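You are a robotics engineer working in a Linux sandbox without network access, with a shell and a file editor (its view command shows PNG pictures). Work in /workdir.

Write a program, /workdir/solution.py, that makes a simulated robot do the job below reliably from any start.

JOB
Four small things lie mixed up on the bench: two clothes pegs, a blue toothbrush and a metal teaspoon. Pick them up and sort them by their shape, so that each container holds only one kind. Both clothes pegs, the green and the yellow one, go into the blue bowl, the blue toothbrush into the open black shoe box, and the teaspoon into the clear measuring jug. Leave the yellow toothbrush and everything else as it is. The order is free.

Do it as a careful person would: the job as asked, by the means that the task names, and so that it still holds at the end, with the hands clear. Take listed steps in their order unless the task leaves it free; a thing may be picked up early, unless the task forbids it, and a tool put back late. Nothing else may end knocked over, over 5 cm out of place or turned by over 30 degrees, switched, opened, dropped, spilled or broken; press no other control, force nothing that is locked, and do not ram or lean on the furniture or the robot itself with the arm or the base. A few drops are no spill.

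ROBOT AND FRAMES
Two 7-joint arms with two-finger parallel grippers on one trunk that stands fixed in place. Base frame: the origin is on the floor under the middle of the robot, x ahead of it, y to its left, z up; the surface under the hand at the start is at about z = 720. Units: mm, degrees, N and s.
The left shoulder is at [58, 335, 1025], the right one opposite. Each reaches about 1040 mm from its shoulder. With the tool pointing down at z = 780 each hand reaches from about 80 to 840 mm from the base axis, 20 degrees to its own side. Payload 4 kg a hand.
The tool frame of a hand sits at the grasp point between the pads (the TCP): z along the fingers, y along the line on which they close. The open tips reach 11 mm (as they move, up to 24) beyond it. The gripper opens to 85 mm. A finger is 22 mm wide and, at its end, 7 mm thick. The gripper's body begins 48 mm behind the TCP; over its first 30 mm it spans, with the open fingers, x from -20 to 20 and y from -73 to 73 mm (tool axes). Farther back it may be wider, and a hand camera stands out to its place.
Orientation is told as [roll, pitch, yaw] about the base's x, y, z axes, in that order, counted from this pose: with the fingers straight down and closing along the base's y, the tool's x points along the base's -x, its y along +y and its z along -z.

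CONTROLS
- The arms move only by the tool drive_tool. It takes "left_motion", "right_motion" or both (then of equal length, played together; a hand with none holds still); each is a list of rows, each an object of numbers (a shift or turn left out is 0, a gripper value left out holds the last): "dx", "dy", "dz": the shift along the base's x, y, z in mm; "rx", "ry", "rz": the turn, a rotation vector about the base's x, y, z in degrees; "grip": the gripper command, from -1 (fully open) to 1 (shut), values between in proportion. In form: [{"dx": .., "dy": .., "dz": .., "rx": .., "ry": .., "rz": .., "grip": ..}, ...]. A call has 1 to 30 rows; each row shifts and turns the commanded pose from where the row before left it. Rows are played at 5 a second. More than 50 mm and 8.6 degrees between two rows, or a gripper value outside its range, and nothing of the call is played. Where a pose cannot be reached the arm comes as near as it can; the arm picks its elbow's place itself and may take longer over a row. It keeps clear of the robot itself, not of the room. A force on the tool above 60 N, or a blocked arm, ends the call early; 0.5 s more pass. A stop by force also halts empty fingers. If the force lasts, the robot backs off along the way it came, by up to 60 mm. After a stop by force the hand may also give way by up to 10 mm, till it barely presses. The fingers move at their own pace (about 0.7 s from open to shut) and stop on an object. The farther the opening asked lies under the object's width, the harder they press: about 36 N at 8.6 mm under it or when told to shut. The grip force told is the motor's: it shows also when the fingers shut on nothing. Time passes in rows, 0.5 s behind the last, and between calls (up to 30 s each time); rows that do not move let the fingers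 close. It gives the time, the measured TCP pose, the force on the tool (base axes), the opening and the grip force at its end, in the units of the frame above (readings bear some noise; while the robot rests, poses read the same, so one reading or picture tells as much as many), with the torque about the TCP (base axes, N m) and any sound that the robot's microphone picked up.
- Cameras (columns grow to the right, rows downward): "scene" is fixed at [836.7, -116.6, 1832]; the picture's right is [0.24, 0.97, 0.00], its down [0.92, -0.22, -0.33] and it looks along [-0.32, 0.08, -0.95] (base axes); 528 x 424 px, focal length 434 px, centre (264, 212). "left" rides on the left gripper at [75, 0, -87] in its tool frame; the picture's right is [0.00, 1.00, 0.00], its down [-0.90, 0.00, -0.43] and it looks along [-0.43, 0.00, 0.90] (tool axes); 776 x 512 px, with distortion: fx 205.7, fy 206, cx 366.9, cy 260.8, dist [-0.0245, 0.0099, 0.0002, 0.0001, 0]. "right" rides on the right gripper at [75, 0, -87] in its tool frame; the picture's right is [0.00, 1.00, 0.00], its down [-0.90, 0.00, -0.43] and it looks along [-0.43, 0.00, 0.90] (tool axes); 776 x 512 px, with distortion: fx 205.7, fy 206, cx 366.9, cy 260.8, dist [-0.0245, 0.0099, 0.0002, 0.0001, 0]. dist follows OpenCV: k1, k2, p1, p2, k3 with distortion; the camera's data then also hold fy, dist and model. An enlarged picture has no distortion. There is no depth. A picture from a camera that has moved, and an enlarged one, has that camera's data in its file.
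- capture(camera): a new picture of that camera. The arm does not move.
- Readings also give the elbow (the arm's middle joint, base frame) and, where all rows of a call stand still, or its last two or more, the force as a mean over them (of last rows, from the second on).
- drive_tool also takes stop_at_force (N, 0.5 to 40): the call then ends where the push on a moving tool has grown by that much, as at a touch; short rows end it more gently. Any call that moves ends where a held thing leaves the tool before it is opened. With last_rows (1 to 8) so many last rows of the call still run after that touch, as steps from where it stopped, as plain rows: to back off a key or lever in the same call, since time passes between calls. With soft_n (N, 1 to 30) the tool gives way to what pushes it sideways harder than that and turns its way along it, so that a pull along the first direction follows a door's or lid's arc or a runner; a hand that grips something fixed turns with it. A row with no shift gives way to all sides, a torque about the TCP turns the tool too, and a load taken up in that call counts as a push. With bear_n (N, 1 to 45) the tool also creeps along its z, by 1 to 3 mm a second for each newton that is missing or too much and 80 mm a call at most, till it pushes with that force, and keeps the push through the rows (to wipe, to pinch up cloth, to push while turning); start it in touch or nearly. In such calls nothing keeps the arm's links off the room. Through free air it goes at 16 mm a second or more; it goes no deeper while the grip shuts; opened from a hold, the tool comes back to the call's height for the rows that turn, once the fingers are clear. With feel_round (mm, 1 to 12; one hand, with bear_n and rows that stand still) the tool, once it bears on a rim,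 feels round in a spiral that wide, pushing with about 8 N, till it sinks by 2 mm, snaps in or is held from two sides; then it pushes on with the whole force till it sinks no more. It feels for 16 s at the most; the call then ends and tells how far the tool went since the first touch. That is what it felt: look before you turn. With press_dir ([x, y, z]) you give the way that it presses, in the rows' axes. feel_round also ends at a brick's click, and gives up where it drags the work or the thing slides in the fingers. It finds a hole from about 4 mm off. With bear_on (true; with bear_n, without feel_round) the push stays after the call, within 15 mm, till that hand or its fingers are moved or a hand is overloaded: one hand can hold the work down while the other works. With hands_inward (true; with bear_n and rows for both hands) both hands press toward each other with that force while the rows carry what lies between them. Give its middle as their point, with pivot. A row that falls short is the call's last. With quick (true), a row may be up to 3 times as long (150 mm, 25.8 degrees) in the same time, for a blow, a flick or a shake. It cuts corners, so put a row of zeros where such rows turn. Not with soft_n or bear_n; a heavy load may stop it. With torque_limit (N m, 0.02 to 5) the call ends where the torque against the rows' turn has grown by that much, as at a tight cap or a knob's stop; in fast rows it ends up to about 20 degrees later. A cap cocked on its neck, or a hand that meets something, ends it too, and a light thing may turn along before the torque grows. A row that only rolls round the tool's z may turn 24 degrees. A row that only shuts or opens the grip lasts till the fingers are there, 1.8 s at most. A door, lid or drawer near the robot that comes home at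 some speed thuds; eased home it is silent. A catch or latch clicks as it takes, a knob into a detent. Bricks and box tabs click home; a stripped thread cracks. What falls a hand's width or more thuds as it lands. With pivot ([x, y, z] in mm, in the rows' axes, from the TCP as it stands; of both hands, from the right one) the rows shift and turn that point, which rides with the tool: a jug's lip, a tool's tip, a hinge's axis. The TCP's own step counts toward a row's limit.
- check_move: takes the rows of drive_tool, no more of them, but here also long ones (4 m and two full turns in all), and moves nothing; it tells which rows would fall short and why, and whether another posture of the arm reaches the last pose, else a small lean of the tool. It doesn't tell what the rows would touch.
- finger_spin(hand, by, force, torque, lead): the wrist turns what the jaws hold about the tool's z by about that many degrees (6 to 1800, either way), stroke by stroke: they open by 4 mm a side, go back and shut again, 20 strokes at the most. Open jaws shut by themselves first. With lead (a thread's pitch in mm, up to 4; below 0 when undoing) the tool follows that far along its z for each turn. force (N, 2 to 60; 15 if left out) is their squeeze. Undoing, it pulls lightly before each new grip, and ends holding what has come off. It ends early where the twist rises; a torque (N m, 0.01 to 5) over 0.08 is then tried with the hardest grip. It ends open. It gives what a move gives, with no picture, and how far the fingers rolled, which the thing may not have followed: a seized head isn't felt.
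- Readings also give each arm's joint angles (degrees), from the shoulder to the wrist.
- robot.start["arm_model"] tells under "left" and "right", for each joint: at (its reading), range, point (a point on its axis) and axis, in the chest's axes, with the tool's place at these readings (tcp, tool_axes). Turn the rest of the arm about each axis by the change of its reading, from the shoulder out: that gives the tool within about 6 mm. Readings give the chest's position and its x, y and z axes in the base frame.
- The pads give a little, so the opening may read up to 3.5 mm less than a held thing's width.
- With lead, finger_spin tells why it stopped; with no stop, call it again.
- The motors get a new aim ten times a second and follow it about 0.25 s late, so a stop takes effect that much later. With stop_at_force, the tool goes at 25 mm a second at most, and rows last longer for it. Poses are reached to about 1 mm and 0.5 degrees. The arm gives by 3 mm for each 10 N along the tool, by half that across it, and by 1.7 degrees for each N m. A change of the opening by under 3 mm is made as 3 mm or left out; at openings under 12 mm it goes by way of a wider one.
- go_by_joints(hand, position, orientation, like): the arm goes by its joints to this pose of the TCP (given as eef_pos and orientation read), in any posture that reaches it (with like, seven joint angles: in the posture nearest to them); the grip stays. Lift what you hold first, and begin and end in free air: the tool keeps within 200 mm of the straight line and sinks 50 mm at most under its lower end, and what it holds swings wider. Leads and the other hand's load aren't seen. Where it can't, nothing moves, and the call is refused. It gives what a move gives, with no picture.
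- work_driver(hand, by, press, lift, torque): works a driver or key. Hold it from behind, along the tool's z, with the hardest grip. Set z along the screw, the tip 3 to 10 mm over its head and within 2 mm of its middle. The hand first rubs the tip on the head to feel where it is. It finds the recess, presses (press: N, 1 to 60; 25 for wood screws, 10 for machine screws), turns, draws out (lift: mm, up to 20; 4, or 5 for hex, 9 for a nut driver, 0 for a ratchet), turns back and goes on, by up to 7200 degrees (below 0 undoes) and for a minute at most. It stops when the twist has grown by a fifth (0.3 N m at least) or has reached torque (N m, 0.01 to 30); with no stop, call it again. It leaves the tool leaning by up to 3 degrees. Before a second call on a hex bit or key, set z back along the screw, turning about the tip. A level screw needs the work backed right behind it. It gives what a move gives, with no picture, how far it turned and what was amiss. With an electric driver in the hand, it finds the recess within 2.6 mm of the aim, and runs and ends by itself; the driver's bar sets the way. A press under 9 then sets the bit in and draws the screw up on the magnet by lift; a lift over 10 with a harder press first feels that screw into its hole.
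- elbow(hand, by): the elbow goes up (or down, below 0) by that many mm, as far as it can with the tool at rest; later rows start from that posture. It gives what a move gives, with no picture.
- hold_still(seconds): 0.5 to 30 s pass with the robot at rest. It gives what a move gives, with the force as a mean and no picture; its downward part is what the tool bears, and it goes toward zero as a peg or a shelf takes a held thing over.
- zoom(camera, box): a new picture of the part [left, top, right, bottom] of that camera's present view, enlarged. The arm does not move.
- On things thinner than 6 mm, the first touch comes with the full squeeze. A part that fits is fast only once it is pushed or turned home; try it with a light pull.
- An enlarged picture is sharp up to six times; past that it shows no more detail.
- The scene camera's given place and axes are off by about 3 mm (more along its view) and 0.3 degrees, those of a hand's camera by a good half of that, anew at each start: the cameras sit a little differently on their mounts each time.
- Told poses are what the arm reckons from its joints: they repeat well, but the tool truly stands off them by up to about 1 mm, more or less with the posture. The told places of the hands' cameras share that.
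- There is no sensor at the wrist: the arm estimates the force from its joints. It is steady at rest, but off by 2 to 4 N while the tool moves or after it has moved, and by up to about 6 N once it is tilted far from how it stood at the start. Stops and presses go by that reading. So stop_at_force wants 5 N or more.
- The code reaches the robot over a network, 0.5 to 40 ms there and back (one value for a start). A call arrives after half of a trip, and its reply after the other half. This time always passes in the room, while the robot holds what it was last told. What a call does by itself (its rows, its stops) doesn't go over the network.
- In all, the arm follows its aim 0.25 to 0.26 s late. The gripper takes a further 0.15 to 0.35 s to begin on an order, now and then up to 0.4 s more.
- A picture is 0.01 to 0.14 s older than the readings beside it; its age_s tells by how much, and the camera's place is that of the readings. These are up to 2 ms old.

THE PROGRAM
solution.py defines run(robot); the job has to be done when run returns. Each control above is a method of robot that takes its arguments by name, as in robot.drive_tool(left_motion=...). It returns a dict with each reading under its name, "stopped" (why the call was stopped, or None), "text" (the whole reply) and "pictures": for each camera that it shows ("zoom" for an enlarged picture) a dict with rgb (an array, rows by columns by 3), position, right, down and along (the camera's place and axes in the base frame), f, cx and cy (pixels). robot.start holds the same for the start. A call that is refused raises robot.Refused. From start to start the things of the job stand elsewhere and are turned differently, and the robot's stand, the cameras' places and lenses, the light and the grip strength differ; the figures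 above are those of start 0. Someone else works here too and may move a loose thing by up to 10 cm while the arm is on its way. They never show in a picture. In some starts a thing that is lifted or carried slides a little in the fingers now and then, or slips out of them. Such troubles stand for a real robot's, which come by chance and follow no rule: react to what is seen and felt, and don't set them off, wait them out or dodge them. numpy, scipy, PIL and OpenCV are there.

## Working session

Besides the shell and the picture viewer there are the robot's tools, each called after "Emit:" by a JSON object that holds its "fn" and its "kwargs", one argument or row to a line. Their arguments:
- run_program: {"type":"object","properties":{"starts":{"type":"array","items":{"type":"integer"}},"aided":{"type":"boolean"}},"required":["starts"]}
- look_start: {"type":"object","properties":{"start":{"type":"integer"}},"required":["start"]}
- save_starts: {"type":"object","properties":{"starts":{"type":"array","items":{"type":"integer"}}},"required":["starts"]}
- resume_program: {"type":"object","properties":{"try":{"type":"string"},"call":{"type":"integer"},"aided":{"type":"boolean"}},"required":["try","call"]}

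Start 0 reads:
t: 0.0
left_eef_pos: [420.3, 186.6, 1111.8]
left_orientation: [0.0, -0.1, 0.0]
left_contact_force: [0.0, 0.0, 0.0]
left_wrist_torque: [0.0, 0.0, 0.0]
left_gripper_width: 85.2
left_finger_force: 0.1
left_joint angles: [-21.3, 18.4, -60.0, 81.7, 15.9, 88.8, 142.2]
left_elbow: [176.0, 384.0, 1426.0]
right_eef_pos: [362.8, -99.3, 1167.4]
right_orientation: [0.1, -0.1, 0.0]
right_contact_force: [0.0, 0.0, 0.0]
right_wrist_torque: [0.0, 0.0, 0.0]
right_gripper_width: 85.2
right_finger_force: 0.2
right_joint angles: [31.6, 9.5, -6.9, 73.8, 1.1, 96.7, 141.7]
right_elbow: [122.1, -298.1, 1439.9]
chest position: [-0.0, -0.1, 1024.7]
chest axes: [[1.0, 0.0, 0.0], [0.0, 1.0, 0.0], [0.0, 0.0, 1.0]]
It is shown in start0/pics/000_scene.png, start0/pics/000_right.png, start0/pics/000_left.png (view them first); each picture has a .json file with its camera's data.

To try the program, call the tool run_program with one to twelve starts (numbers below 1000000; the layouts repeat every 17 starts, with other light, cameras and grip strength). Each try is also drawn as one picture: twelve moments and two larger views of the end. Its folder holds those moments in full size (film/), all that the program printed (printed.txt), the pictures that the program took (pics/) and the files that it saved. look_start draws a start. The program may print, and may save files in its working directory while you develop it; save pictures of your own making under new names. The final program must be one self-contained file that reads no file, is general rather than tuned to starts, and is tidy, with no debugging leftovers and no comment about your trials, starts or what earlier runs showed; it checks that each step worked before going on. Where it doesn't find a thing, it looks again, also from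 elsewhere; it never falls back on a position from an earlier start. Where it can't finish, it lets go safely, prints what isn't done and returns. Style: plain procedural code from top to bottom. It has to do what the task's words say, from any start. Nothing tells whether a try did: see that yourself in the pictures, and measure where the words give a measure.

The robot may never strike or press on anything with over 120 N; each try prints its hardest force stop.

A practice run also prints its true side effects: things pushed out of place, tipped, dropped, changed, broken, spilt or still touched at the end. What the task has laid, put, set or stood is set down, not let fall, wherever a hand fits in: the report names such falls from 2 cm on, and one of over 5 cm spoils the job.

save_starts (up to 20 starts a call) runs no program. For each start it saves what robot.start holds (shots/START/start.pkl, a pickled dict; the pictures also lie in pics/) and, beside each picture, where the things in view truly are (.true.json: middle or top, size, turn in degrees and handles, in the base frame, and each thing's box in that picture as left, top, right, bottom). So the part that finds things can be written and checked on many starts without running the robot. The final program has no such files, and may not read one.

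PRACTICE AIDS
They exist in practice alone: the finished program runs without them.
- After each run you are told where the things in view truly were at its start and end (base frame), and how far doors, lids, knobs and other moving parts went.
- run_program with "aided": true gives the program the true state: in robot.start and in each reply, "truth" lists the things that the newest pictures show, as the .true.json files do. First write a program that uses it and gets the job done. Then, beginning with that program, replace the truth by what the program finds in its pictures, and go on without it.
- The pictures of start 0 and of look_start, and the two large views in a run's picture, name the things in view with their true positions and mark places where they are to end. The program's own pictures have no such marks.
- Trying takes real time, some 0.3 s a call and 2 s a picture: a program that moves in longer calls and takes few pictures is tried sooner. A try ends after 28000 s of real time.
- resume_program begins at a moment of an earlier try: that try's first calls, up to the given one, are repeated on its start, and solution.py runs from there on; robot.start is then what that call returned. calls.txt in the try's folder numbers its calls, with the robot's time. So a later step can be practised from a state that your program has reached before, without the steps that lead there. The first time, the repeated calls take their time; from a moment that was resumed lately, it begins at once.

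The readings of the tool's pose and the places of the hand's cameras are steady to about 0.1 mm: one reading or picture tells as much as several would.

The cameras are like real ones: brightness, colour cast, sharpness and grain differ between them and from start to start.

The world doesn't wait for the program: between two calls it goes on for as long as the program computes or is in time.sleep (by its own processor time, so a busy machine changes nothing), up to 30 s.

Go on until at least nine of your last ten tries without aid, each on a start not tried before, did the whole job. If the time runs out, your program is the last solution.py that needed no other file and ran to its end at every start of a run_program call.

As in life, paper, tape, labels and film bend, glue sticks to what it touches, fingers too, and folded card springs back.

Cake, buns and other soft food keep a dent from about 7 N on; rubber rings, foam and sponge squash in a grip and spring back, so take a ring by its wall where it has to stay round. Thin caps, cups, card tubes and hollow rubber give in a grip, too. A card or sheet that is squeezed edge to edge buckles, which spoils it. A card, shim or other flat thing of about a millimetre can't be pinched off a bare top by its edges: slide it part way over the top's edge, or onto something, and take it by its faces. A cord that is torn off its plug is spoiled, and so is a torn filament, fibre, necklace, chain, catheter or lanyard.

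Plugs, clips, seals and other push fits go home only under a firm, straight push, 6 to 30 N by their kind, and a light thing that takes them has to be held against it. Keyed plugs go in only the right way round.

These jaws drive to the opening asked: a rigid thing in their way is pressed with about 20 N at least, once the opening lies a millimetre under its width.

```bash
cd /workdir; ls -la . start0 start0/pics; cat start0/pics/*.json; nproc; free -g; python3 -V; pip list 2>/dev/null
```

```text
.:
total 16
drwxr-xr-x  4 agent agent 4096 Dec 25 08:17 .
drwxr-xr-x 22 root  root  4096 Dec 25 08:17 ..
drwxr-xr-x  2 agent agent 4096 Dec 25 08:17 pics
drwxr-xr-x  3 agent agent 4096 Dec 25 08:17 start0

start0:
total 12
drwxr-xr-x 3 agent agent 4096 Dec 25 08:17 .
drwxr-xr-x 4 agent agent 4096 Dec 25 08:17 ..
drwxr-xr-x 2 agent agent 4096 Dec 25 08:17 pics

start0/pics:
total 1356
drwxr-xr-x 2 agent agent   4096 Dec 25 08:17 .
drwxr-xr-x 3 agent agent   4096 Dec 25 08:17 ..
-rw-r--r-- 1 agent agent    272 Jan  1  1970 000_left.json
-rw-r--r-- 1 agent agent 519747 Jan  1  1970 000_left.png
-rw-r--r-- 1 agent agent    271 Jan  1  1970 000_right.json
-rw-r--r-- 1 agent agent 479360 Jan  1  1970 000_right.png
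-rw-r--r-- 1 agent agent    195 Jan  1  1970 000_scene.json
-rw-r--r-- 1 agent agent 363639 Jan  1  1970 000_scene.png
{"position": [345.8, 186.3, 1199.3], "right": [0.0018, 1.0, 0.0005], "down": [0.9027, -0.0018, 0.4304], "along": [0.4304, -0.0002, -0.9027], "f": 205.7, "cx": 366.9, "cy": 260.8, "fy": 206.0, "dist": [-0.0245, 0.0099, 0.0002, 0.0001, 0], "model": "radial", "age_s": 0.053}{"position": [287.0, -99.3, 1254.4], "right": [0.0022, 1.0, 0.0019], "down": [0.9027, -0.0027, 0.4301], "along": [0.4301, 0.0008, -0.9027], "f": 205.7, "cx": 366.9, "cy": 260.8, "fy": 206.0, "dist": [-0.0245, 0.0099, 0.0002, 0.0001, 0], "model": "radial", "age_s": 0.036}{"position": [836.7, -116.6, 1832.0], "right": [0.2352, 0.9719, 0.0], "down": [0.9186, -0.2223, -0.3269], "along": [-0.3177, 0.0769, -0.9451], "f": 433.6, "cx": 264.0, "cy": 212.0, "age_s": 0.04}2
               total        used        free      shared  buff/cache   available
Mem:               3           0           3           0           0           3
Swap:              0           0           0
Python 3.13.15
```

View /workdir/start0/pics/000_scene.png

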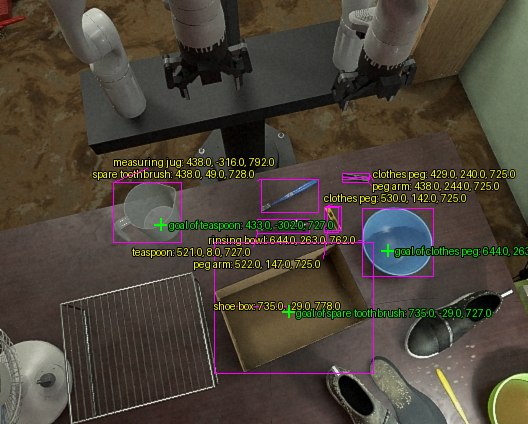

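View /workdir/start0/pics/000_right.png

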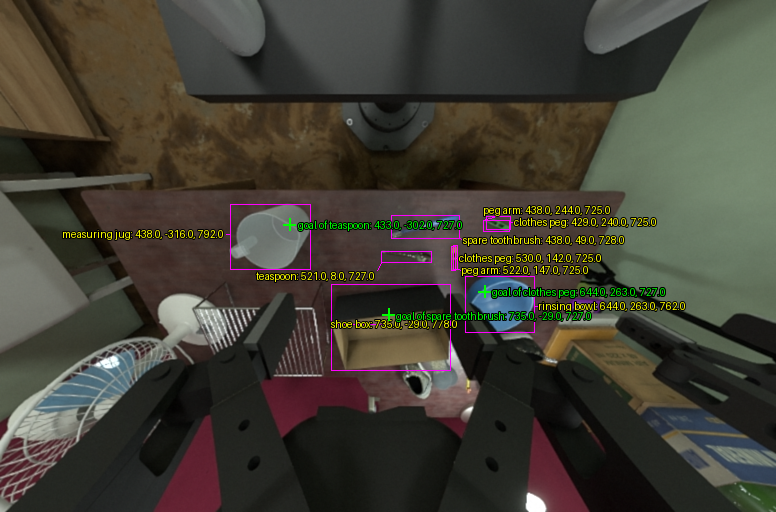

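View /workdir/start0/pics/000_left.png

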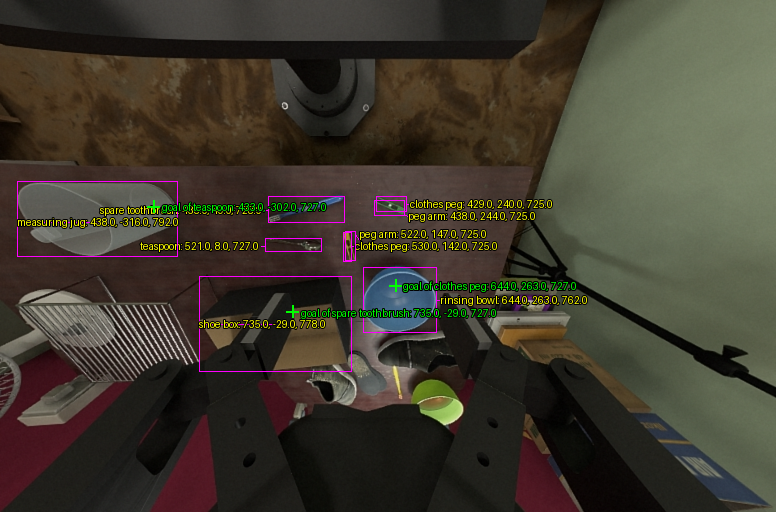

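Emit:
{"fn": "save_starts", "kwargs": {
  "starts": [0,1,2,3,4,5,6,7,8,9,10,11,12,13,14,15,16]
}}

```text
shots/0: start.pkl, pics/000_scene.true.json, pics/000_right.true.json, pics/000_left.true.json
shots/1: start.pkl, pics/000_scene.true.json, pics/000_right.true.json, pics/000_left.true.json
shots/2: start.pkl, pics/000_scene.true.json, pics/000_right.true.json, pics/000_left.true.json
shots/3: start.pkl, pics/000_scene.true.json, pics/000_right.true.json, pics/000_left.true.json
shots/4: start.pkl, pics/000_scene.true.json, pics/000_right.true.json, pics/000_left.true.json
shots/5: start.pkl, pics/000_scene.true.json, pics/000_right.true.json, pics/000_left.true.json
shots/6: start.pkl, pics/000_scene.true.json, pics/000_right.true.json, pics/000_left.true.json
shots/7: start.pkl, pics/000_scene.true.json, pics/000_right.true.json, pics/000_left.true.json
shots/8: start.pkl, pics/000_scene.true.json, pics/000_right.true.json, pics/000_left.true.json
shots/9: start.pkl, pics/000_scene.true.json, pics/000_right.true.json, pics/000_left.true.json
shots/10: start.pkl, pics/000_scene.true.json, pics/000_right.true.json, pics/000_left.true.json
shots/11: start.pkl, pics/000_scene.true.json, pics/000_right.true.json, pics/000_left.true.json
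shots/12: start.pkl, pics/000_scene.true.json, pics/000_right.true.json, pics/000_left.true.json
shots/13: start.pkl, pics/000_scene.true.json, pics/000_right.true.json, pics/000_left.true.json
shots/14: start.pkl, pics/000_scene.true.json, pics/000_right.true.json, pics/000_left.true.json
shots/15: start.pkl, pics/000_scene.true.json, pics/000_right.true.json, pics/000_left.true.json
shots/16: start.pkl, pics/000_scene.true.json, pics/000_right.true.json, pics/000_left.true.json
```

```bash
cd /workdir; ls -R shots/0; cat shots/0/pics/000_scene.true.json; echo; python3 -c "
import pickle
s=pickle.load(open('shots/0/start.pkl','rb'))
for k,v in s.items():
    if k=='pictures':
        for c,p in v.items():
            print(c,{a:(b.shape if a=='rgb' else b) for a,b in p.items()})
    else: print(repr(k),v)
import cv2,scipy,numpy,PIL
print(cv2.__version__,scipy.__version__,numpy.__version__,PIL.__version__)
"; python3 -c "import sklearn" ; python3 -c "import matplotlib"; python3 -c "import skimage"; python3 -c "import torch"; which gcc g++
```

```text
shots/0:
pics
start.pkl

shots/0/pics:
000_left.json
000_left.png
000_left.true.json
000_right.json
000_right.png
000_right.true.json
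000_scene.json
000_scene.png
000_scene.true.json
{"time_s": 0.0, "things": [{"name": "clothes peg", "centre": [429.0, 240.0, 725.0], "size": [72.0, 9.0, 10.0], "yaw": 67.0, "tilt": 0, "foot_top_z": [720.0, 730.0], "box": [342, 173, 369, 179]}, {"name": "rinsing bowl", "centre": [644.0, 263.0, 762.0], "size": [167.0, 167.0, 84.0], "yaw": 7.0, "tilt": 0, "foot_top_z": [720.0, 804.0], "box": [362, 208, 433, 276]}, {"name": "clothes peg", "centre": [530.0, 142.0, 725.0], "size": [72.0, 9.0, 10.0], "yaw": -169.0, "tilt": 0, "foot_top_z": [720.0, 730.0], "box": [324, 207, 338, 232]}, {"name": "spare toothbrush", "centre": [438.0, 49.0, 728.0], "size": [179.0, 14.0, 16.0], "yaw": -74.0, "tilt": 1, "foot_top_z": [718.0, 737.0], "box": [261, 179, 318, 212]}, {"name": "shoe box", "centre": [735.0, -29.0, 778.0], "size": [311.0, 191.0, 116.0], "yaw": 98.0, "tilt": 0, "foot_top_z": [720.0, 836.0], "box": [214, 242, 373, 373]}, {"name": "teaspoon", "centre": [521.0, 8.0, 727.0], "size": [140.0, 29.0, 14.0], "yaw": 85.0, "tilt": 0, "foot_top_z": [720.0, 734.0], "handles": [[519.0, -11.0, 727.0]], "box": [257, 219, 309, 233]}, {"name": "measuring jug", "centre": [438.0, -316.0, 792.0], "size": [173.0, 120.0, 145.0], "yaw": -70.0, "tilt": 0, "foot_top_z": [720.0, 865.0], "handles": [[465.0, -391.0, 800.0]], "box": [113, 182, 181, 242]}, {"name": "peg arm", "centre": [438.0, 244.0, 725.0], "moves": "turns", "axis": [0.0, 0.0, -1.0], "pivot": [431.0, 239.0, 725.0], "now": -0.0, "shut_open": [0.0, 13.0], "box": [342, 177, 368, 182]}, {"name": "peg arm", "centre": [522.0, 147.0, 725.0], "moves": "turns", "axis": [0.0, 0.0, -1.0], "pivot": [530.0, 144.0, 725.0], "now": -0.0, "shut_open": [0.0, 13.0], "box": [327, 206, 341, 230]}]}
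'stopped' None
'text' t: 0.0
left_eef_pos: [420.3, 186.6, 1111.8]
left_orientation: [0.0, -0.1, 0.0]
left_contact_force: [0.0, 0.0, 0.0]
left_wrist_torque: [0.0, 0.0, 0.0]
left_gripper_width: 85.2
left_finger_force: 0.1
left_joint angles: [-21.3, 18.4, -60.0, 81.7, 15.9, 88.8, 142.2]
left_elbow: [176.0, 384.0, 1426.0]
right_eef_pos: [362.8, -99.3, 1167.4]
right_orientation: [0.1, -0.1, 0.0]
right_contact_force: [0.0, 0.0, 0.0]
right_wrist_torque: [0.0, 0.0, 0.0]
right_gripper_width: 85.2
right_finger_force: 0.2
right_joint angles: [31.6, 9.5, -6.9, 73.8, 1.1, 96.7, 141.7]
right_elbow: [122.1, -298.1, 1439.9]
chest position: [-0.0, -0.1, 1024.7]
chest axes: [[1.0, 0.0, 0.0], [0.0, 1.0, 0.0], [0.0, 0.0, 1.0]]
't' 0.0
'left_eef_pos' [420.3, 186.6, 1111.8]
'left_orientation' [0.0, -0.1, 0.0]
'left_contact_force' [0.0, 0.0, 0.0]
'left_wrist_torque' [0.0, 0.0, 0.0]
'left_gripper_width' 85.2
'left_finger_force' 0.1
'left_joint angles' [-21.3, 18.4, -60.0, 81.7, 15.9, 88.8, 142.2]
'left_elbow' [176.0, 384.0, 1426.0]
'right_eef_pos' [362.8, -99.3, 1167.4]
'right_orientation' [0.1, -0.1, 0.0]
'right_contact_force' [0.0, 0.0, 0.0]
'right_wrist_torque' [0.0, 0.0, 0.0]
'right_gripper_width' 85.2
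'right_finger_force' 0.2
'right_joint angles' [31.6, 9.5, -6.9, 73.8, 1.1, 96.7, 141.7]
'right_elbow' [122.1, -298.1, 1439.9]
'chest position' [-0.0, -0.1, 1024.7]
'chest axes' [[1.0, 0.0, 0.0], [0.0, 1.0, 0.0], [0.0, 0.0, 1.0]]
scene {'position': array([ 836.7, -116.6, 1832. ]), 'right': array([0.2352, 0.9719, 0.    ]), 'down': array([ 0.9186, -0.2223, -0.3269]), 'along': array([-0.3177,  0.0769, -0.9451]), 'f': 433.6, 'cx': 264.0, 'cy': 212.0, 'age_s': 0.04, 'rgb': (424, 528, 3)}
right {'position': array([ 287. ,  -99.3, 1254.4]), 'right': array([0.0022, 1.    , 0.0019]), 'down': array([ 0.9027, -0.0027,  0.4301]), 'along': array([ 4.301e-01,  8.000e-04, -9.027e-01]), 'f': 205.7, 'cx': 366.9, 'cy': 260.8, 'fy': 206.0, 'dist': array([-0.0245,  0.0099,  0.0002,  0.0001,  0.    ]), 'model': 'radial', 'age_s': 0.036, 'rgb': (512, 776, 3)}
left {'position': array([ 345.8,  186.3, 1199.3]), 'right': array([1.8e-03, 1.0e+00, 5.0e-04]), 'down': array([ 0.9027, -0.0018,  0.4304]), 'along': array([ 4.304e-01, -2.000e-04, -9.027e-01]), 'f': 205.7, 'cx': 366.9, 'cy': 260.8, 'fy': 206.0, 'dist': array([-0.0245,  0.0099,  0.0002,  0.0001,  0.    ]), 'model': 'radial', 'age_s': 0.053, 'rgb': (512, 776, 3)}
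'arm_model' {'left': {'at': [-21.26, 18.38, -60.01, 81.75, 15.89, 88.82, 142.22], 'range': [[-175.0, 175.0], [-126.0, 126.0], [-175.0, 175.0], [2.0, 145.0], [-175.0, 175.0], [-117.0, 117.0], [-175.0, 175.0]], 'point': [[60.0, 330.0, -128.4], [58.1, 335.0, 0.0], [117.6, 365.0, 199.6], [175.7, 384.2, 401.0], [336.7, 251.7, 398.7], [420.3, 186.7, 396.6], [420.4, 186.6, 229.1]], 'axis': [[0.0, 0.0, -1.0], [-0.3625, 0.932, 0.0], [0.2939, 0.1143, 0.949], [0.5848, 0.7638, -0.2731], [0.7905, -0.6122, -0.0198], [0.6123, 0.7906, 0.0006], [0.001, 0.0, -1.0]], 'slides': [False, False, False, False, False, False, False], 'tcp': [420.5, 186.6, 87.1], 'tool_axes': [[-1.0, -0.0003, -0.001], [-0.0003, 1.0, 0.0], [0.001, 0.0, -1.0]]}, 'right': {'at': [31.64, 9.54, -6.86, 73.76, 1.12, 96.65, 141.7], 'range': [[-175.0, 175.0], [-126.0, 126.0], [-175.0, 175.0], [2.0, 145.0], [-175.0, 175.0], [-117.0, 117.0], [-175.0, 175.0]], 'point': [[60.0, -330.0, -128.4], [62.8, -334.6, 0.0], [95.9, -321.7, 207.5], [121.6, -298.4, 415.1], [280.1, -165.2, 439.7], [362.6, -99.9, 452.2], [362.7, -99.5, 284.8]], 'axis': [[0.0, 0.0, 1.0], [-0.5246, 0.8513, 0.0], [-0.1411, -0.087, -0.9862], [-0.6212, 0.7834, 0.0198], [-0.7795, -0.6152, -0.1178], [-0.6195, 0.785, 0.0004], [-0.0013, -0.0015, 1.0]], 'slides': [False, False, False, False, False, False, False], 'tcp': [362.9, -99.3, 142.7], 'tool_axes': [[-1.0, 0.0004, -0.0013], [0.0004, 1.0, 0.0015], [0.0013, 0.0015, -1.0]]}}
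4.12.0 1.16.1 2.3.5 12.3.0Traceback (most recent call last):
  File "<string>", line 1, in <module>
    import sklearn
ModuleNotFoundError: No module named 'sklearn'
Traceback (most recent call last):
  File "<string>", line 1, in <module>
    import matplotlib
ModuleNotFoundError: No module named 'matplotlib'
Traceback (most recent call last):
  File "<string>", line 1, in <module>
    import skimage
ModuleNotFoundError: No module named 'skimage'
Traceback (most recent call last):
  File "<string>", line 1, in <module>
    import torch
ModuleNotFoundError: No module named 'torch'
which: no gcc in (/usr/local/sbin:/usr/local/bin:/usr/sbin:/usr/bin:/sbin:/bin)
which: no g++ in (/usr/local/sbin:/usr/local/bin:/usr/sbin:/usr/bin:/sbin:/bin)
```

```bash
cd /workdir; mkdir -p dev; cat > dev/sheet.py <<'E'
import pickle,cv2,numpy as np,json,sys
def load(i): return pickle.load(open(f'/workdir/shots/{i}/start.pkl','rb'))
if __name__=='__main__':
  for part,ids in enumerate([range(0,6),range(6,12),range(12,17)]):
    ims=[]
    for i in ids:
        im=load(i)['pictures']['scene']['rgb'][:,:,::-1].copy()
        cv2.putText(im,str(i),(5,20),0,0.7,(0,255,255),2); ims.append(im)
    while len(ims)<6: ims.append(np.zeros_like(ims[0]))
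    cv2.imwrite(f'dev/sheet{part}.png',np.vstack([np.hstack(ims[:3]),np.hstack(ims[3:])]))
  for i in range(17):
    s=load(i)
    print(i,s['left_eef_pos'],s['left_orientation'],s['right_eef_pos'],s['right_orientation'],s['chest position'],s['pictures']['scene']['position'],s['pictures']['scene']['f'],s['pictures']['left']['f'],s['pictures']['right']['f'])
    for t in json.load(open(f'shots/{i}/pics/000_scene.true.json'))['things']:
        if 'size' in t: print('    ',t['name'],t['centre'],t['size'],t['yaw'],t['tilt'],t['foot_top_z'],t.get('handles',''))
E
python3 dev/sheet.py
```

```text
0 [420.3, 186.6, 1111.8] [0.0, -0.1, 0.0] [362.8, -99.3, 1167.4] [0.1, -0.1, 0.0] [-0.0, -0.1, 1024.7] [ 836.7 -116.6 1832. ] 433.6 205.7 205.7
     clothes peg [429.0, 240.0, 725.0] [72.0, 9.0, 10.0] 67.0 0 [720.0, 730.0] 
     rinsing bowl [644.0, 263.0, 762.0] [167.0, 167.0, 84.0] 7.0 0 [720.0, 804.0] 
     clothes peg [530.0, 142.0, 725.0] [72.0, 9.0, 10.0] -169.0 0 [720.0, 730.0] 
     spare toothbrush [438.0, 49.0, 728.0] [179.0, 14.0, 16.0] -74.0 1 [718.0, 737.0] 
     shoe box [735.0, -29.0, 778.0] [311.0, 191.0, 116.0] 98.0 0 [720.0, 836.0] 
     teaspoon [521.0, 8.0, 727.0] [140.0, 29.0, 14.0] 85.0 0 [720.0, 734.0] [[519.0, -11.0, 727.0]]
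     measuring jug [438.0, -316.0, 792.0] [173.0, 120.0, 145.0] -70.0 0 [720.0, 865.0] [[465.0, -391.0, 800.0]]
1 [425.5, 172.7, 1096.8] [0.0, 0.1, -0.1] [360.4, -107.2, 1151.8] [0.0, 0.0, 0.0] [-0.1, 0.0, 1024.9] [ 569.9 -183.5 2223.1] 547.9 205.7 205.7
     clothes peg [471.0, 249.0, 725.0] [72.0, 9.0, 10.0] 87.0 0 [720.0, 730.0] 
     rinsing bowl [578.0, 300.0, 762.0] [167.0, 167.0, 84.0] 2.0 0 [720.0, 804.0] 
     clothes peg [606.0, 86.0, 725.0] [72.0, 9.0, 10.0] 172.0 0 [720.0, 730.0] 
     spare toothbrush [355.0, -11.0, 728.0] [179.0, 14.0, 16.0] 105.0 1 [718.0, 737.0] 
     shoe box [670.0, -40.0, 778.0] [311.0, 191.0, 116.0] 0.0 0 [720.0, 836.0] 
     teaspoon [390.0, -137.0, 727.0] [140.0, 29.0, 14.0] -3.0 0 [720.0, 734.0] [[371.0, -136.0, 727.0]]
     measuring jug [409.0, -317.0, 792.0] [173.0, 120.0, 145.0] 112.0 0 [720.0, 865.0] [[380.0, -242.0, 800.0]]
2 [447.3, 107.2, 1087.0] [0.1, 0.0, 0.1] [375.1, -266.3, 1170.4] [0.0, 0.0, 0.0] [0.0, 0.2, 1024.8] [ 690.1 -159.6 1884.6] 402.5 205.7 205.7
     clothes peg [474.0, 67.0, 725.0] [72.0, 9.0, 10.0] -177.0 0 [720.0, 730.0] 
     rinsing bowl [510.0, 292.0, 762.0] [167.0, 167.0, 84.0] 54.0 0 [720.0, 804.0] 
     clothes peg [333.0, 92.0, 725.0] [72.0, 9.0, 10.0] -116.0 0 [720.0, 730.0] 
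     spare toothbrush [306.0, -123.0, 728.0] [179.0, 14.0, 16.0] -118.0 1 [718.0, 737.0] 
     shoe box [620.0, -90.0, 778.0] [311.0, 191.0, 116.0] 0.0 0 [720.0, 836.0] 
     teaspoon [391.0, -160.0, 727.0] [140.0, 29.0, 14.0] -85.0 0 [720.0, 734.0] [[389.0, -141.0, 727.0]]
     measuring jug [335.0, -488.0, 792.0] [173.0, 120.0, 145.0] -158.0 0 [720.0, 865.0] [[261.0, -518.0, 800.0]]
3 [424.7, 176.0, 1141.9] [0.0, 0.2, 0.1] [440.3, -132.8, 1136.6] [-0.1, -0.1, -0.1] [-0.2, 0.1, 1024.7] [ 717.4 -214.3 1895.8] 379.1 205.7 205.7
     clothes peg [360.0, 237.0, 725.0] [72.0, 9.0, 10.0] -112.0 0 [720.0, 730.0] 
     rinsing bowl [554.0, 321.0, 762.0] [167.0, 167.0, 84.0] -60.0 0 [720.0, 804.0] 
     clothes peg [541.0, 140.0, 725.0] [72.0, 9.0, 10.0] 139.0 0 [720.0, 730.0] 
     spare toothbrush [364.0, 125.0, 728.0] [179.0, 14.0, 16.0] -39.0 1 [718.0, 737.0] 
     shoe box [670.0, -40.0, 778.0] [311.0, 191.0, 116.0] 0.0 0 [720.0, 836.0] 
     teaspoon [366.0, -78.0, 727.0] [140.0, 29.0, 14.0] 62.0 0 [720.0, 734.0] [[357.0, -95.0, 727.0]]
     measuring jug [428.0, -457.0, 792.0] [173.0, 120.0, 145.0] -155.0 0 [720.0, 865.0] [[355.0, -492.0, 800.0]]
4 [412.0, 203.8, 1102.0] [0.0, 0.0, 0.0] [427.2, -170.6, 1080.9] [0.0, 0.0, 0.0] [-0.1, 0.1, 1024.8] [ 546.1   53.5 1861.2] 400.0 205.7 205.7
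     clothes peg [383.0, -108.0, 725.0] [72.0, 9.0, 10.0] -90.0 0 [720.0, 730.0] 
     rinsing bowl [433.0, 266.0, 762.0] [167.0, 167.0, 84.0] 84.0 0 [720.0, 804.0] 
     clothes peg [422.0, -19.0, 725.0] [72.0, 9.0, 10.0] 155.0 0 [720.0, 730.0] 
     spare toothbrush [326.0, 69.0, 728.0] [179.0, 14.0, 16.0] -89.0 1 [718.0, 737.0] 
     shoe box [670.0, -40.0, 778.0] [311.0, 191.0, 116.0] 0.0 0 [720.0, 836.0] 
     teaspoon [608.0, 97.0, 727.0] [140.0, 29.0, 14.0] 174.0 0 [720.0, 734.0] [[627.0, 95.0, 727.0]]
     measuring jug [419.0, -333.0, 792.0] [173.0, 120.0, 145.0] 25.0 0 [720.0, 865.0] [[492.0, -299.0, 800.0]]
     wire drying stand [688.0, -385.0, 784.0] [306.0, 256.0, 128.0] -90.0 0 [720.0, 848.0] 
5 [334.4, 173.8, 1174.9] [0.0, -0.1, 0.0] [367.4, -82.6, 1159.0] [-0.1, 0.0, -0.1] [0.1, -0.1, 1024.8] [ 714.4 -276.1 1899.9] 377.1 205.7 205.7
     clothes peg [554.0, 163.0, 725.0] [72.0, 9.0, 10.0] -3.0 0 [720.0, 730.0] 
     rinsing bowl [609.0, 351.0, 762.0] [167.0, 167.0, 84.0] -162.0 0 [720.0, 804.0] 
     clothes peg [328.0, 246.0, 725.0] [72.0, 9.0, 10.0] -87.0 0 [720.0, 730.0] 
     spare toothbrush [433.0, 121.0, 728.0] [179.0, 14.0, 16.0] -56.0 1 [718.0, 737.0] 
     shoe box [670.0, 10.0, 778.0] [311.0, 191.0, 116.0] 0.0 0 [720.0, 836.0] 
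     teaspoon [464.0, -182.0, 727.0] [140.0, 29.0, 14.0] 17.0 0 [720.0, 734.0] [[445.0, -188.0, 727.0]]
     measuring jug [418.0, -374.0, 792.0] [173.0, 120.0, 145.0] 25.0 0 [720.0, 865.0] [[491.0, -341.0, 800.0]]
6 [482.7, 401.2, 1115.8] [0.0, -0.2, 0.0] [455.3, -67.1, 1124.7] [0.0, -0.1, 0.0] [0.1, 0.0, 1024.8] [ 791.5   88.7 1898.5] 472.8 205.7 205.7
     clothes peg [430.0, 225.0, 725.0] [72.0, 9.0, 10.0] 2.0 0 [720.0, 730.0] 
     rinsing bowl [545.0, 470.0, 762.0] [167.0, 167.0, 84.0] 178.0 0 [720.0, 804.0] 
     clothes peg [655.0, 168.0, 725.0] [72.0, 9.0, 10.0] -20.0 0 [720.0, 730.0] 
     spare toothbrush [360.0, 19.0, 728.0] [179.0, 14.0, 16.0] 78.0 1 [718.0, 737.0] 
     shoe box [670.0, 10.0, 778.0] [311.0, 191.0, 116.0] 0.0 0 [720.0, 836.0] 
     teaspoon [422.0, -5.0, 727.0] [140.0, 29.0, 14.0] -85.0 0 [720.0, 734.0] [[420.0, 14.0, 727.0]]
     measuring jug [397.0, -186.0, 792.0] [173.0, 120.0, 145.0] -4.0 0 [720.0, 865.0] [[477.0, -192.0, 800.0]]
7 [415.9, 197.0, 1108.5] [-0.1, -0.1, 0.1] [442.5, -125.0, 1114.2] [0.0, 0.0, -0.1] [-0.2, -0.1, 1024.8] [ 759.7  174.1 1924.8] 430.2 205.7 205.7
     clothes peg [426.0, 235.0, 725.0] [72.0, 9.0, 10.0] -119.0 0 [720.0, 730.0] 
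     rinsing bowl [562.0, 402.0, 762.0] [167.0, 167.0, 84.0] -33.0 0 [720.0, 804.0] 
     clothes peg [501.0, 157.0, 725.0] [72.0, 9.0, 10.0] -73.0 0 [720.0, 730.0] 
     spare toothbrush [407.0, -137.0, 728.0] [179.0, 14.0, 16.0] 57.0 1 [718.0, 737.0] 
     shoe box [720.0, -40.0, 778.0] [311.0, 191.0, 116.0] 0.0 0 [720.0, 836.0] 
     teaspoon [447.0, 81.0, 727.0] [140.0, 29.0, 14.0] 8.0 0 [720.0, 734.0] [[428.0, 78.0, 727.0]]
     measuring jug [464.0, -394.0, 792.0] [173.0, 120.0, 145.0] 127.0 0 [720.0, 865.0] [[416.0, -330.0, 800.0]]
8 [369.2, 72.8, 1153.3] [0.0, 0.0, 0.0] [464.4, -281.1, 1082.6] [0.1, 0.0, 0.0] [-0.0, -0.0, 1024.7] [ 345.4   51.4 2281.2] 582.5 205.7 205.7
     clothes peg [588.0, 66.0, 725.0] [72.0, 9.0, 10.0] -87.0 0 [720.0, 730.0] 
     rinsing bowl [508.0, 378.0, 762.0] [167.0, 167.0, 84.0] 98.0 0 [720.0, 804.0] 
     clothes peg [540.0, 54.0, 725.0] [72.0, 9.0, 10.0] -75.0 0 [720.0, 730.0] 
     spare toothbrush [316.0, -108.0, 728.0] [179.0, 14.0, 16.0] -91.0 1 [718.0, 737.0] 
     shoe box [670.0, -90.0, 778.0] [311.0, 191.0, 116.0] 0.0 0 [720.0, 836.0] 
     teaspoon [445.0, -247.0, 727.0] [140.0, 29.0, 14.0] 25.0 0 [720.0, 734.0] [[427.0, -255.0, 727.0]]
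     measuring jug [376.0, -429.0, 792.0] [173.0, 120.0, 145.0] 166.0 0 [720.0, 865.0] [[298.0, -410.0, 800.0]]
     wire drying stand [688.0, -435.0, 784.0] [306.0, 256.0, 128.0] -90.0 0 [720.0, 848.0] 
9 [415.3, 198.0, 1154.1] [0.0, 0.0, 0.0] [410.7, -206.5, 1152.1] [0.1, -0.2, -0.2] [0.0, -0.0, 1024.8] [ 779.1 -128.8 1946.9] 378.1 205.7 205.7
     clothes peg [458.0, 209.0, 725.0] [72.0, 9.0, 10.0] 22.0 0 [720.0, 730.0] 
     rinsing bowl [678.0, 370.0, 762.0] [167.0, 167.0, 84.0] -178.0 0 [720.0, 804.0] 
     clothes peg [396.0, 162.0, 725.0] [72.0, 9.0, 10.0] -105.0 0 [720.0, 730.0] 
     spare toothbrush [432.0, -103.0, 728.0] [179.0, 14.0, 16.0] -87.0 1 [718.0, 737.0] 
     shoe box [720.0, -40.0, 778.0] [311.0, 191.0, 116.0] 0.0 0 [720.0, 836.0] 
     teaspoon [464.0, 41.0, 727.0] [140.0, 29.0, 14.0] -166.0 0 [720.0, 734.0] [[483.0, 46.0, 727.0]]
     measuring jug [464.0, -486.0, 792.0] [173.0, 120.0, 145.0] 117.0 0 [720.0, 865.0] [[427.0, -415.0, 800.0]]
10 [414.0, 199.7, 1143.1] [0.0, 0.0, -0.1] [412.6, -203.1, 1167.4] [0.0, 0.0, 0.0] [-0.1, 0.0, 1024.7] [ 652.5  -15.5 1884.8] 443.3 205.7 205.7
     clothes peg [565.0, 146.0, 725.0] [72.0, 9.0, 10.0] 34.0 0 [720.0, 730.0] 
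     rinsing bowl [487.0, 313.0, 762.0] [167.0, 167.0, 84.0] 104.0 0 [720.0, 804.0] 
     clothes peg [283.0, 129.0, 725.0] [72.0, 9.0, 10.0] -66.0 0 [720.0, 730.0] 
     spare toothbrush [286.0, -177.0, 728.0] [179.0, 14.0, 16.0] -99.0 1 [718.0, 737.0] 
     shoe box [620.0, -40.0, 778.0] [311.0, 191.0, 116.0] 0.0 0 [720.0, 836.0] 
     teaspoon [345.0, -3.0, 727.0] [140.0, 29.0, 14.0] 16.0 0 [720.0, 734.0] [[326.0, -8.0, 727.0]]
     measuring jug [402.0, -453.0, 792.0] [173.0, 120.0, 145.0] -76.0 0 [720.0, 865.0] [[422.0, -531.0, 800.0]]
     wire drying stand [638.0, -385.0, 784.0] [306.0, 256.0, 128.0] -90.0 0 [720.0, 848.0] 
11 [435.6, 146.7, 1132.4] [0.0, 0.0, 0.0] [420.6, -184.7, 1151.4] [0.1, 0.1, 0.2] [0.0, -0.0, 1024.9] [ 917.5 -142.2 2185.3] 582.5 205.7 205.7
     clothes peg [416.0, 302.0, 725.0] [72.0, 9.0, 10.0] -17.0 0 [720.0, 730.0] 
     rinsing bowl [603.0, 248.0, 762.0] [167.0, 167.0, 84.0] 164.0 0 [720.0, 804.0] 
     clothes peg [445.0, 159.0, 725.0] [72.0, 9.0, 10.0] 171.0 0 [720.0, 730.0] 
     spare toothbrush [359.0, 41.0, 728.0] [179.0, 14.0, 16.0] -124.0 1 [718.0, 737.0] 
     shoe box [670.0, -40.0, 778.0] [311.0, 191.0, 116.0] 0.0 0 [720.0, 836.0] 
     teaspoon [462.0, -217.0, 727.0] [140.0, 29.0, 14.0] -10.0 0 [720.0, 734.0] [[443.0, -214.0, 727.0]]
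     measuring jug [380.0, -420.0, 792.0] [173.0, 120.0, 145.0] -83.0 0 [720.0, 865.0] [[390.0, -499.0, 800.0]]
12 [410.2, 208.6, 1143.0] [0.0, 0.0, 0.0] [416.9, -194.3, 1144.8] [0.0, 0.1, -0.2] [0.0, -0.1, 1024.8] [ 688.4   13.1 1962.7] 421.7 205.7 205.7
     clothes peg [591.0, 204.0, 725.0] [72.0, 9.0, 10.0] -162.0 0 [720.0, 730.0] 
     rinsing bowl [412.0, 371.0, 762.0] [167.0, 167.0, 84.0] -85.0 0 [720.0, 804.0] 
     clothes peg [589.0, 128.0, 725.0] [72.0, 9.0, 10.0] 144.0 0 [720.0, 730.0] 
     spare toothbrush [362.0, -32.0, 728.0] [179.0, 14.0, 16.0] 71.0 1 [718.0, 737.0] 
     shoe box [670.0, -40.0, 778.0] [311.0, 191.0, 116.0] 0.0 0 [720.0, 836.0] 
     teaspoon [453.0, -106.0, 727.0] [140.0, 29.0, 14.0] 82.0 0 [720.0, 734.0] [[450.0, -125.0, 727.0]]
     measuring jug [389.0, -510.0, 792.0] [173.0, 120.0, 145.0] -122.0 0 [720.0, 865.0] [[347.0, -578.0, 800.0]]
13 [341.6, 158.8, 1185.1] [0.0, 0.0, 0.0] [422.9, -180.3, 1120.3] [0.0, 0.0, 0.0] [-0.0, 0.1, 1024.9] [ 607.2 -260.9 1911. ] 349.9 205.7 205.7
     clothes peg [335.0, 240.0, 725.0] [72.0, 9.0, 10.0] -13.0 0 [720.0, 730.0] 
     rinsing bowl [503.0, 363.0, 762.0] [167.0, 167.0, 84.0] -166.0 0 [720.0, 804.0] 
     clothes peg [612.0, 120.0, 725.0] [72.0, 9.0, 10.0] 159.0 0 [720.0, 730.0] 
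     spare toothbrush [383.0, 98.0, 728.0] [179.0, 14.0, 16.0] -94.0 1 [718.0, 737.0] 
     shoe box [670.0, -40.0, 778.0] [311.0, 191.0, 116.0] 0.0 0 [720.0, 836.0] 
     teaspoon [404.0, -82.0, 727.0] [140.0, 29.0, 14.0] -98.0 0 [720.0, 734.0] [[407.0, -63.0, 727.0]]
     measuring jug [403.0, -401.0, 792.0] [173.0, 120.0, 145.0] 122.0 0 [720.0, 865.0] [[361.0, -332.0, 800.0]]
     wire drying stand [688.0, -385.0, 784.0] [306.0, 256.0, 128.0] -90.0 0 [720.0, 848.0] 
14 [433.3, 153.0, 1087.6] [0.0, 0.0, -0.1] [403.7, -220.2, 1168.4] [0.0, 0.0, 0.0] [0.1, -0.0, 1024.7] [ 726.5 -155.4 1893.4] 404.1 205.7 205.7
     clothes peg [379.0, 298.0, 725.0] [72.0, 9.0, 10.0] -99.0 0 [720.0, 730.0] 
     rinsing bowl [552.0, 139.0, 762.0] [167.0, 167.0, 84.0] -3.0 0 [720.0, 804.0] 
     clothes peg [404.0, 109.0, 725.0] [72.0, 9.0, 10.0] -57.0 0 [720.0, 730.0] 
     spare toothbrush [300.0, 17.0, 728.0] [179.0, 14.0, 16.0] -74.0 1 [718.0, 737.0] 
     shoe box [620.0, -90.0, 778.0] [311.0, 191.0, 116.0] 0.0 0 [720.0, 836.0] 
     teaspoon [387.0, -160.0, 727.0] [140.0, 29.0, 14.0] 94.0 0 [720.0, 734.0] [[388.0, -179.0, 727.0]]
     measuring jug [333.0, -524.0, 792.0] [173.0, 120.0, 145.0] 146.0 0 [720.0, 865.0] [[266.0, -479.0, 800.0]]
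15 [440.0, 134.5, 1127.5] [0.0, 0.0, 0.0] [411.0, -205.6, 1095.7] [0.0, 0.0, 0.0] [0.1, -0.1, 1024.7] [ 645.1   94.8 1948.6] 403.7 205.7 205.7
     clothes peg [547.0, 58.0, 725.0] [72.0, 9.0, 10.0] 142.0 0 [720.0, 730.0] 
     rinsing bowl [408.0, 328.0, 762.0] [167.0, 167.0, 84.0] -32.0 0 [720.0, 804.0] 
     clothes peg [380.0, 115.0, 725.0] [72.0, 9.0, 10.0] -115.0 0 [720.0, 730.0] 
     spare toothbrush [320.0, 27.0, 728.0] [179.0, 14.0, 16.0] 88.0 1 [718.0, 737.0] 
     shoe box [670.0, -90.0, 778.0] [311.0, 191.0, 116.0] 0.0 0 [720.0, 836.0] 
     teaspoon [402.0, -139.0, 727.0] [140.0, 29.0, 14.0] -14.0 0 [720.0, 734.0] [[383.0, -134.0, 727.0]]
     measuring jug [438.0, -515.0, 792.0] [173.0, 120.0, 145.0] -109.0 0 [720.0, 865.0] [[412.0, -591.0, 800.0]]
16 [424.0, 178.3, 1080.6] [-0.1, 0.0, 0.0] [359.8, -110.4, 1173.7] [0.1, 0.0, 0.0] [-0.1, -0.0, 1024.9] [ 629.3 -446.4 2160.9] 544.3 205.7 205.7
     clothes peg [431.0, 334.0, 725.0] [72.0, 9.0, 10.0] 178.0 0 [720.0, 730.0] 
     rinsing bowl [579.0, 186.0, 762.0] [167.0, 167.0, 84.0] -99.0 0 [720.0, 804.0] 
     clothes peg [323.0, 106.0, 725.0] [72.0, 9.0, 10.0] 116.0 0 [720.0, 730.0] 
     spare toothbrush [340.0, -85.0, 728.0] [179.0, 14.0, 16.0] -89.0 1 [718.0, 737.0] 
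     shoe box [670.0, -40.0, 778.0] [311.0, 191.0, 116.0] 0.0 0 [720.0, 836.0] 
     teaspoon [407.0, -17.0, 727.0] [140.0, 29.0, 14.0] 61.0 0 [720.0, 734.0] [[398.0, -34.0, 727.0]]
     measuring jug [440.0, -374.0, 792.0] [173.0, 120.0, 145.0] -13.0 0 [720.0, 865.0] [[518.0, -393.0, 800.0]]
```

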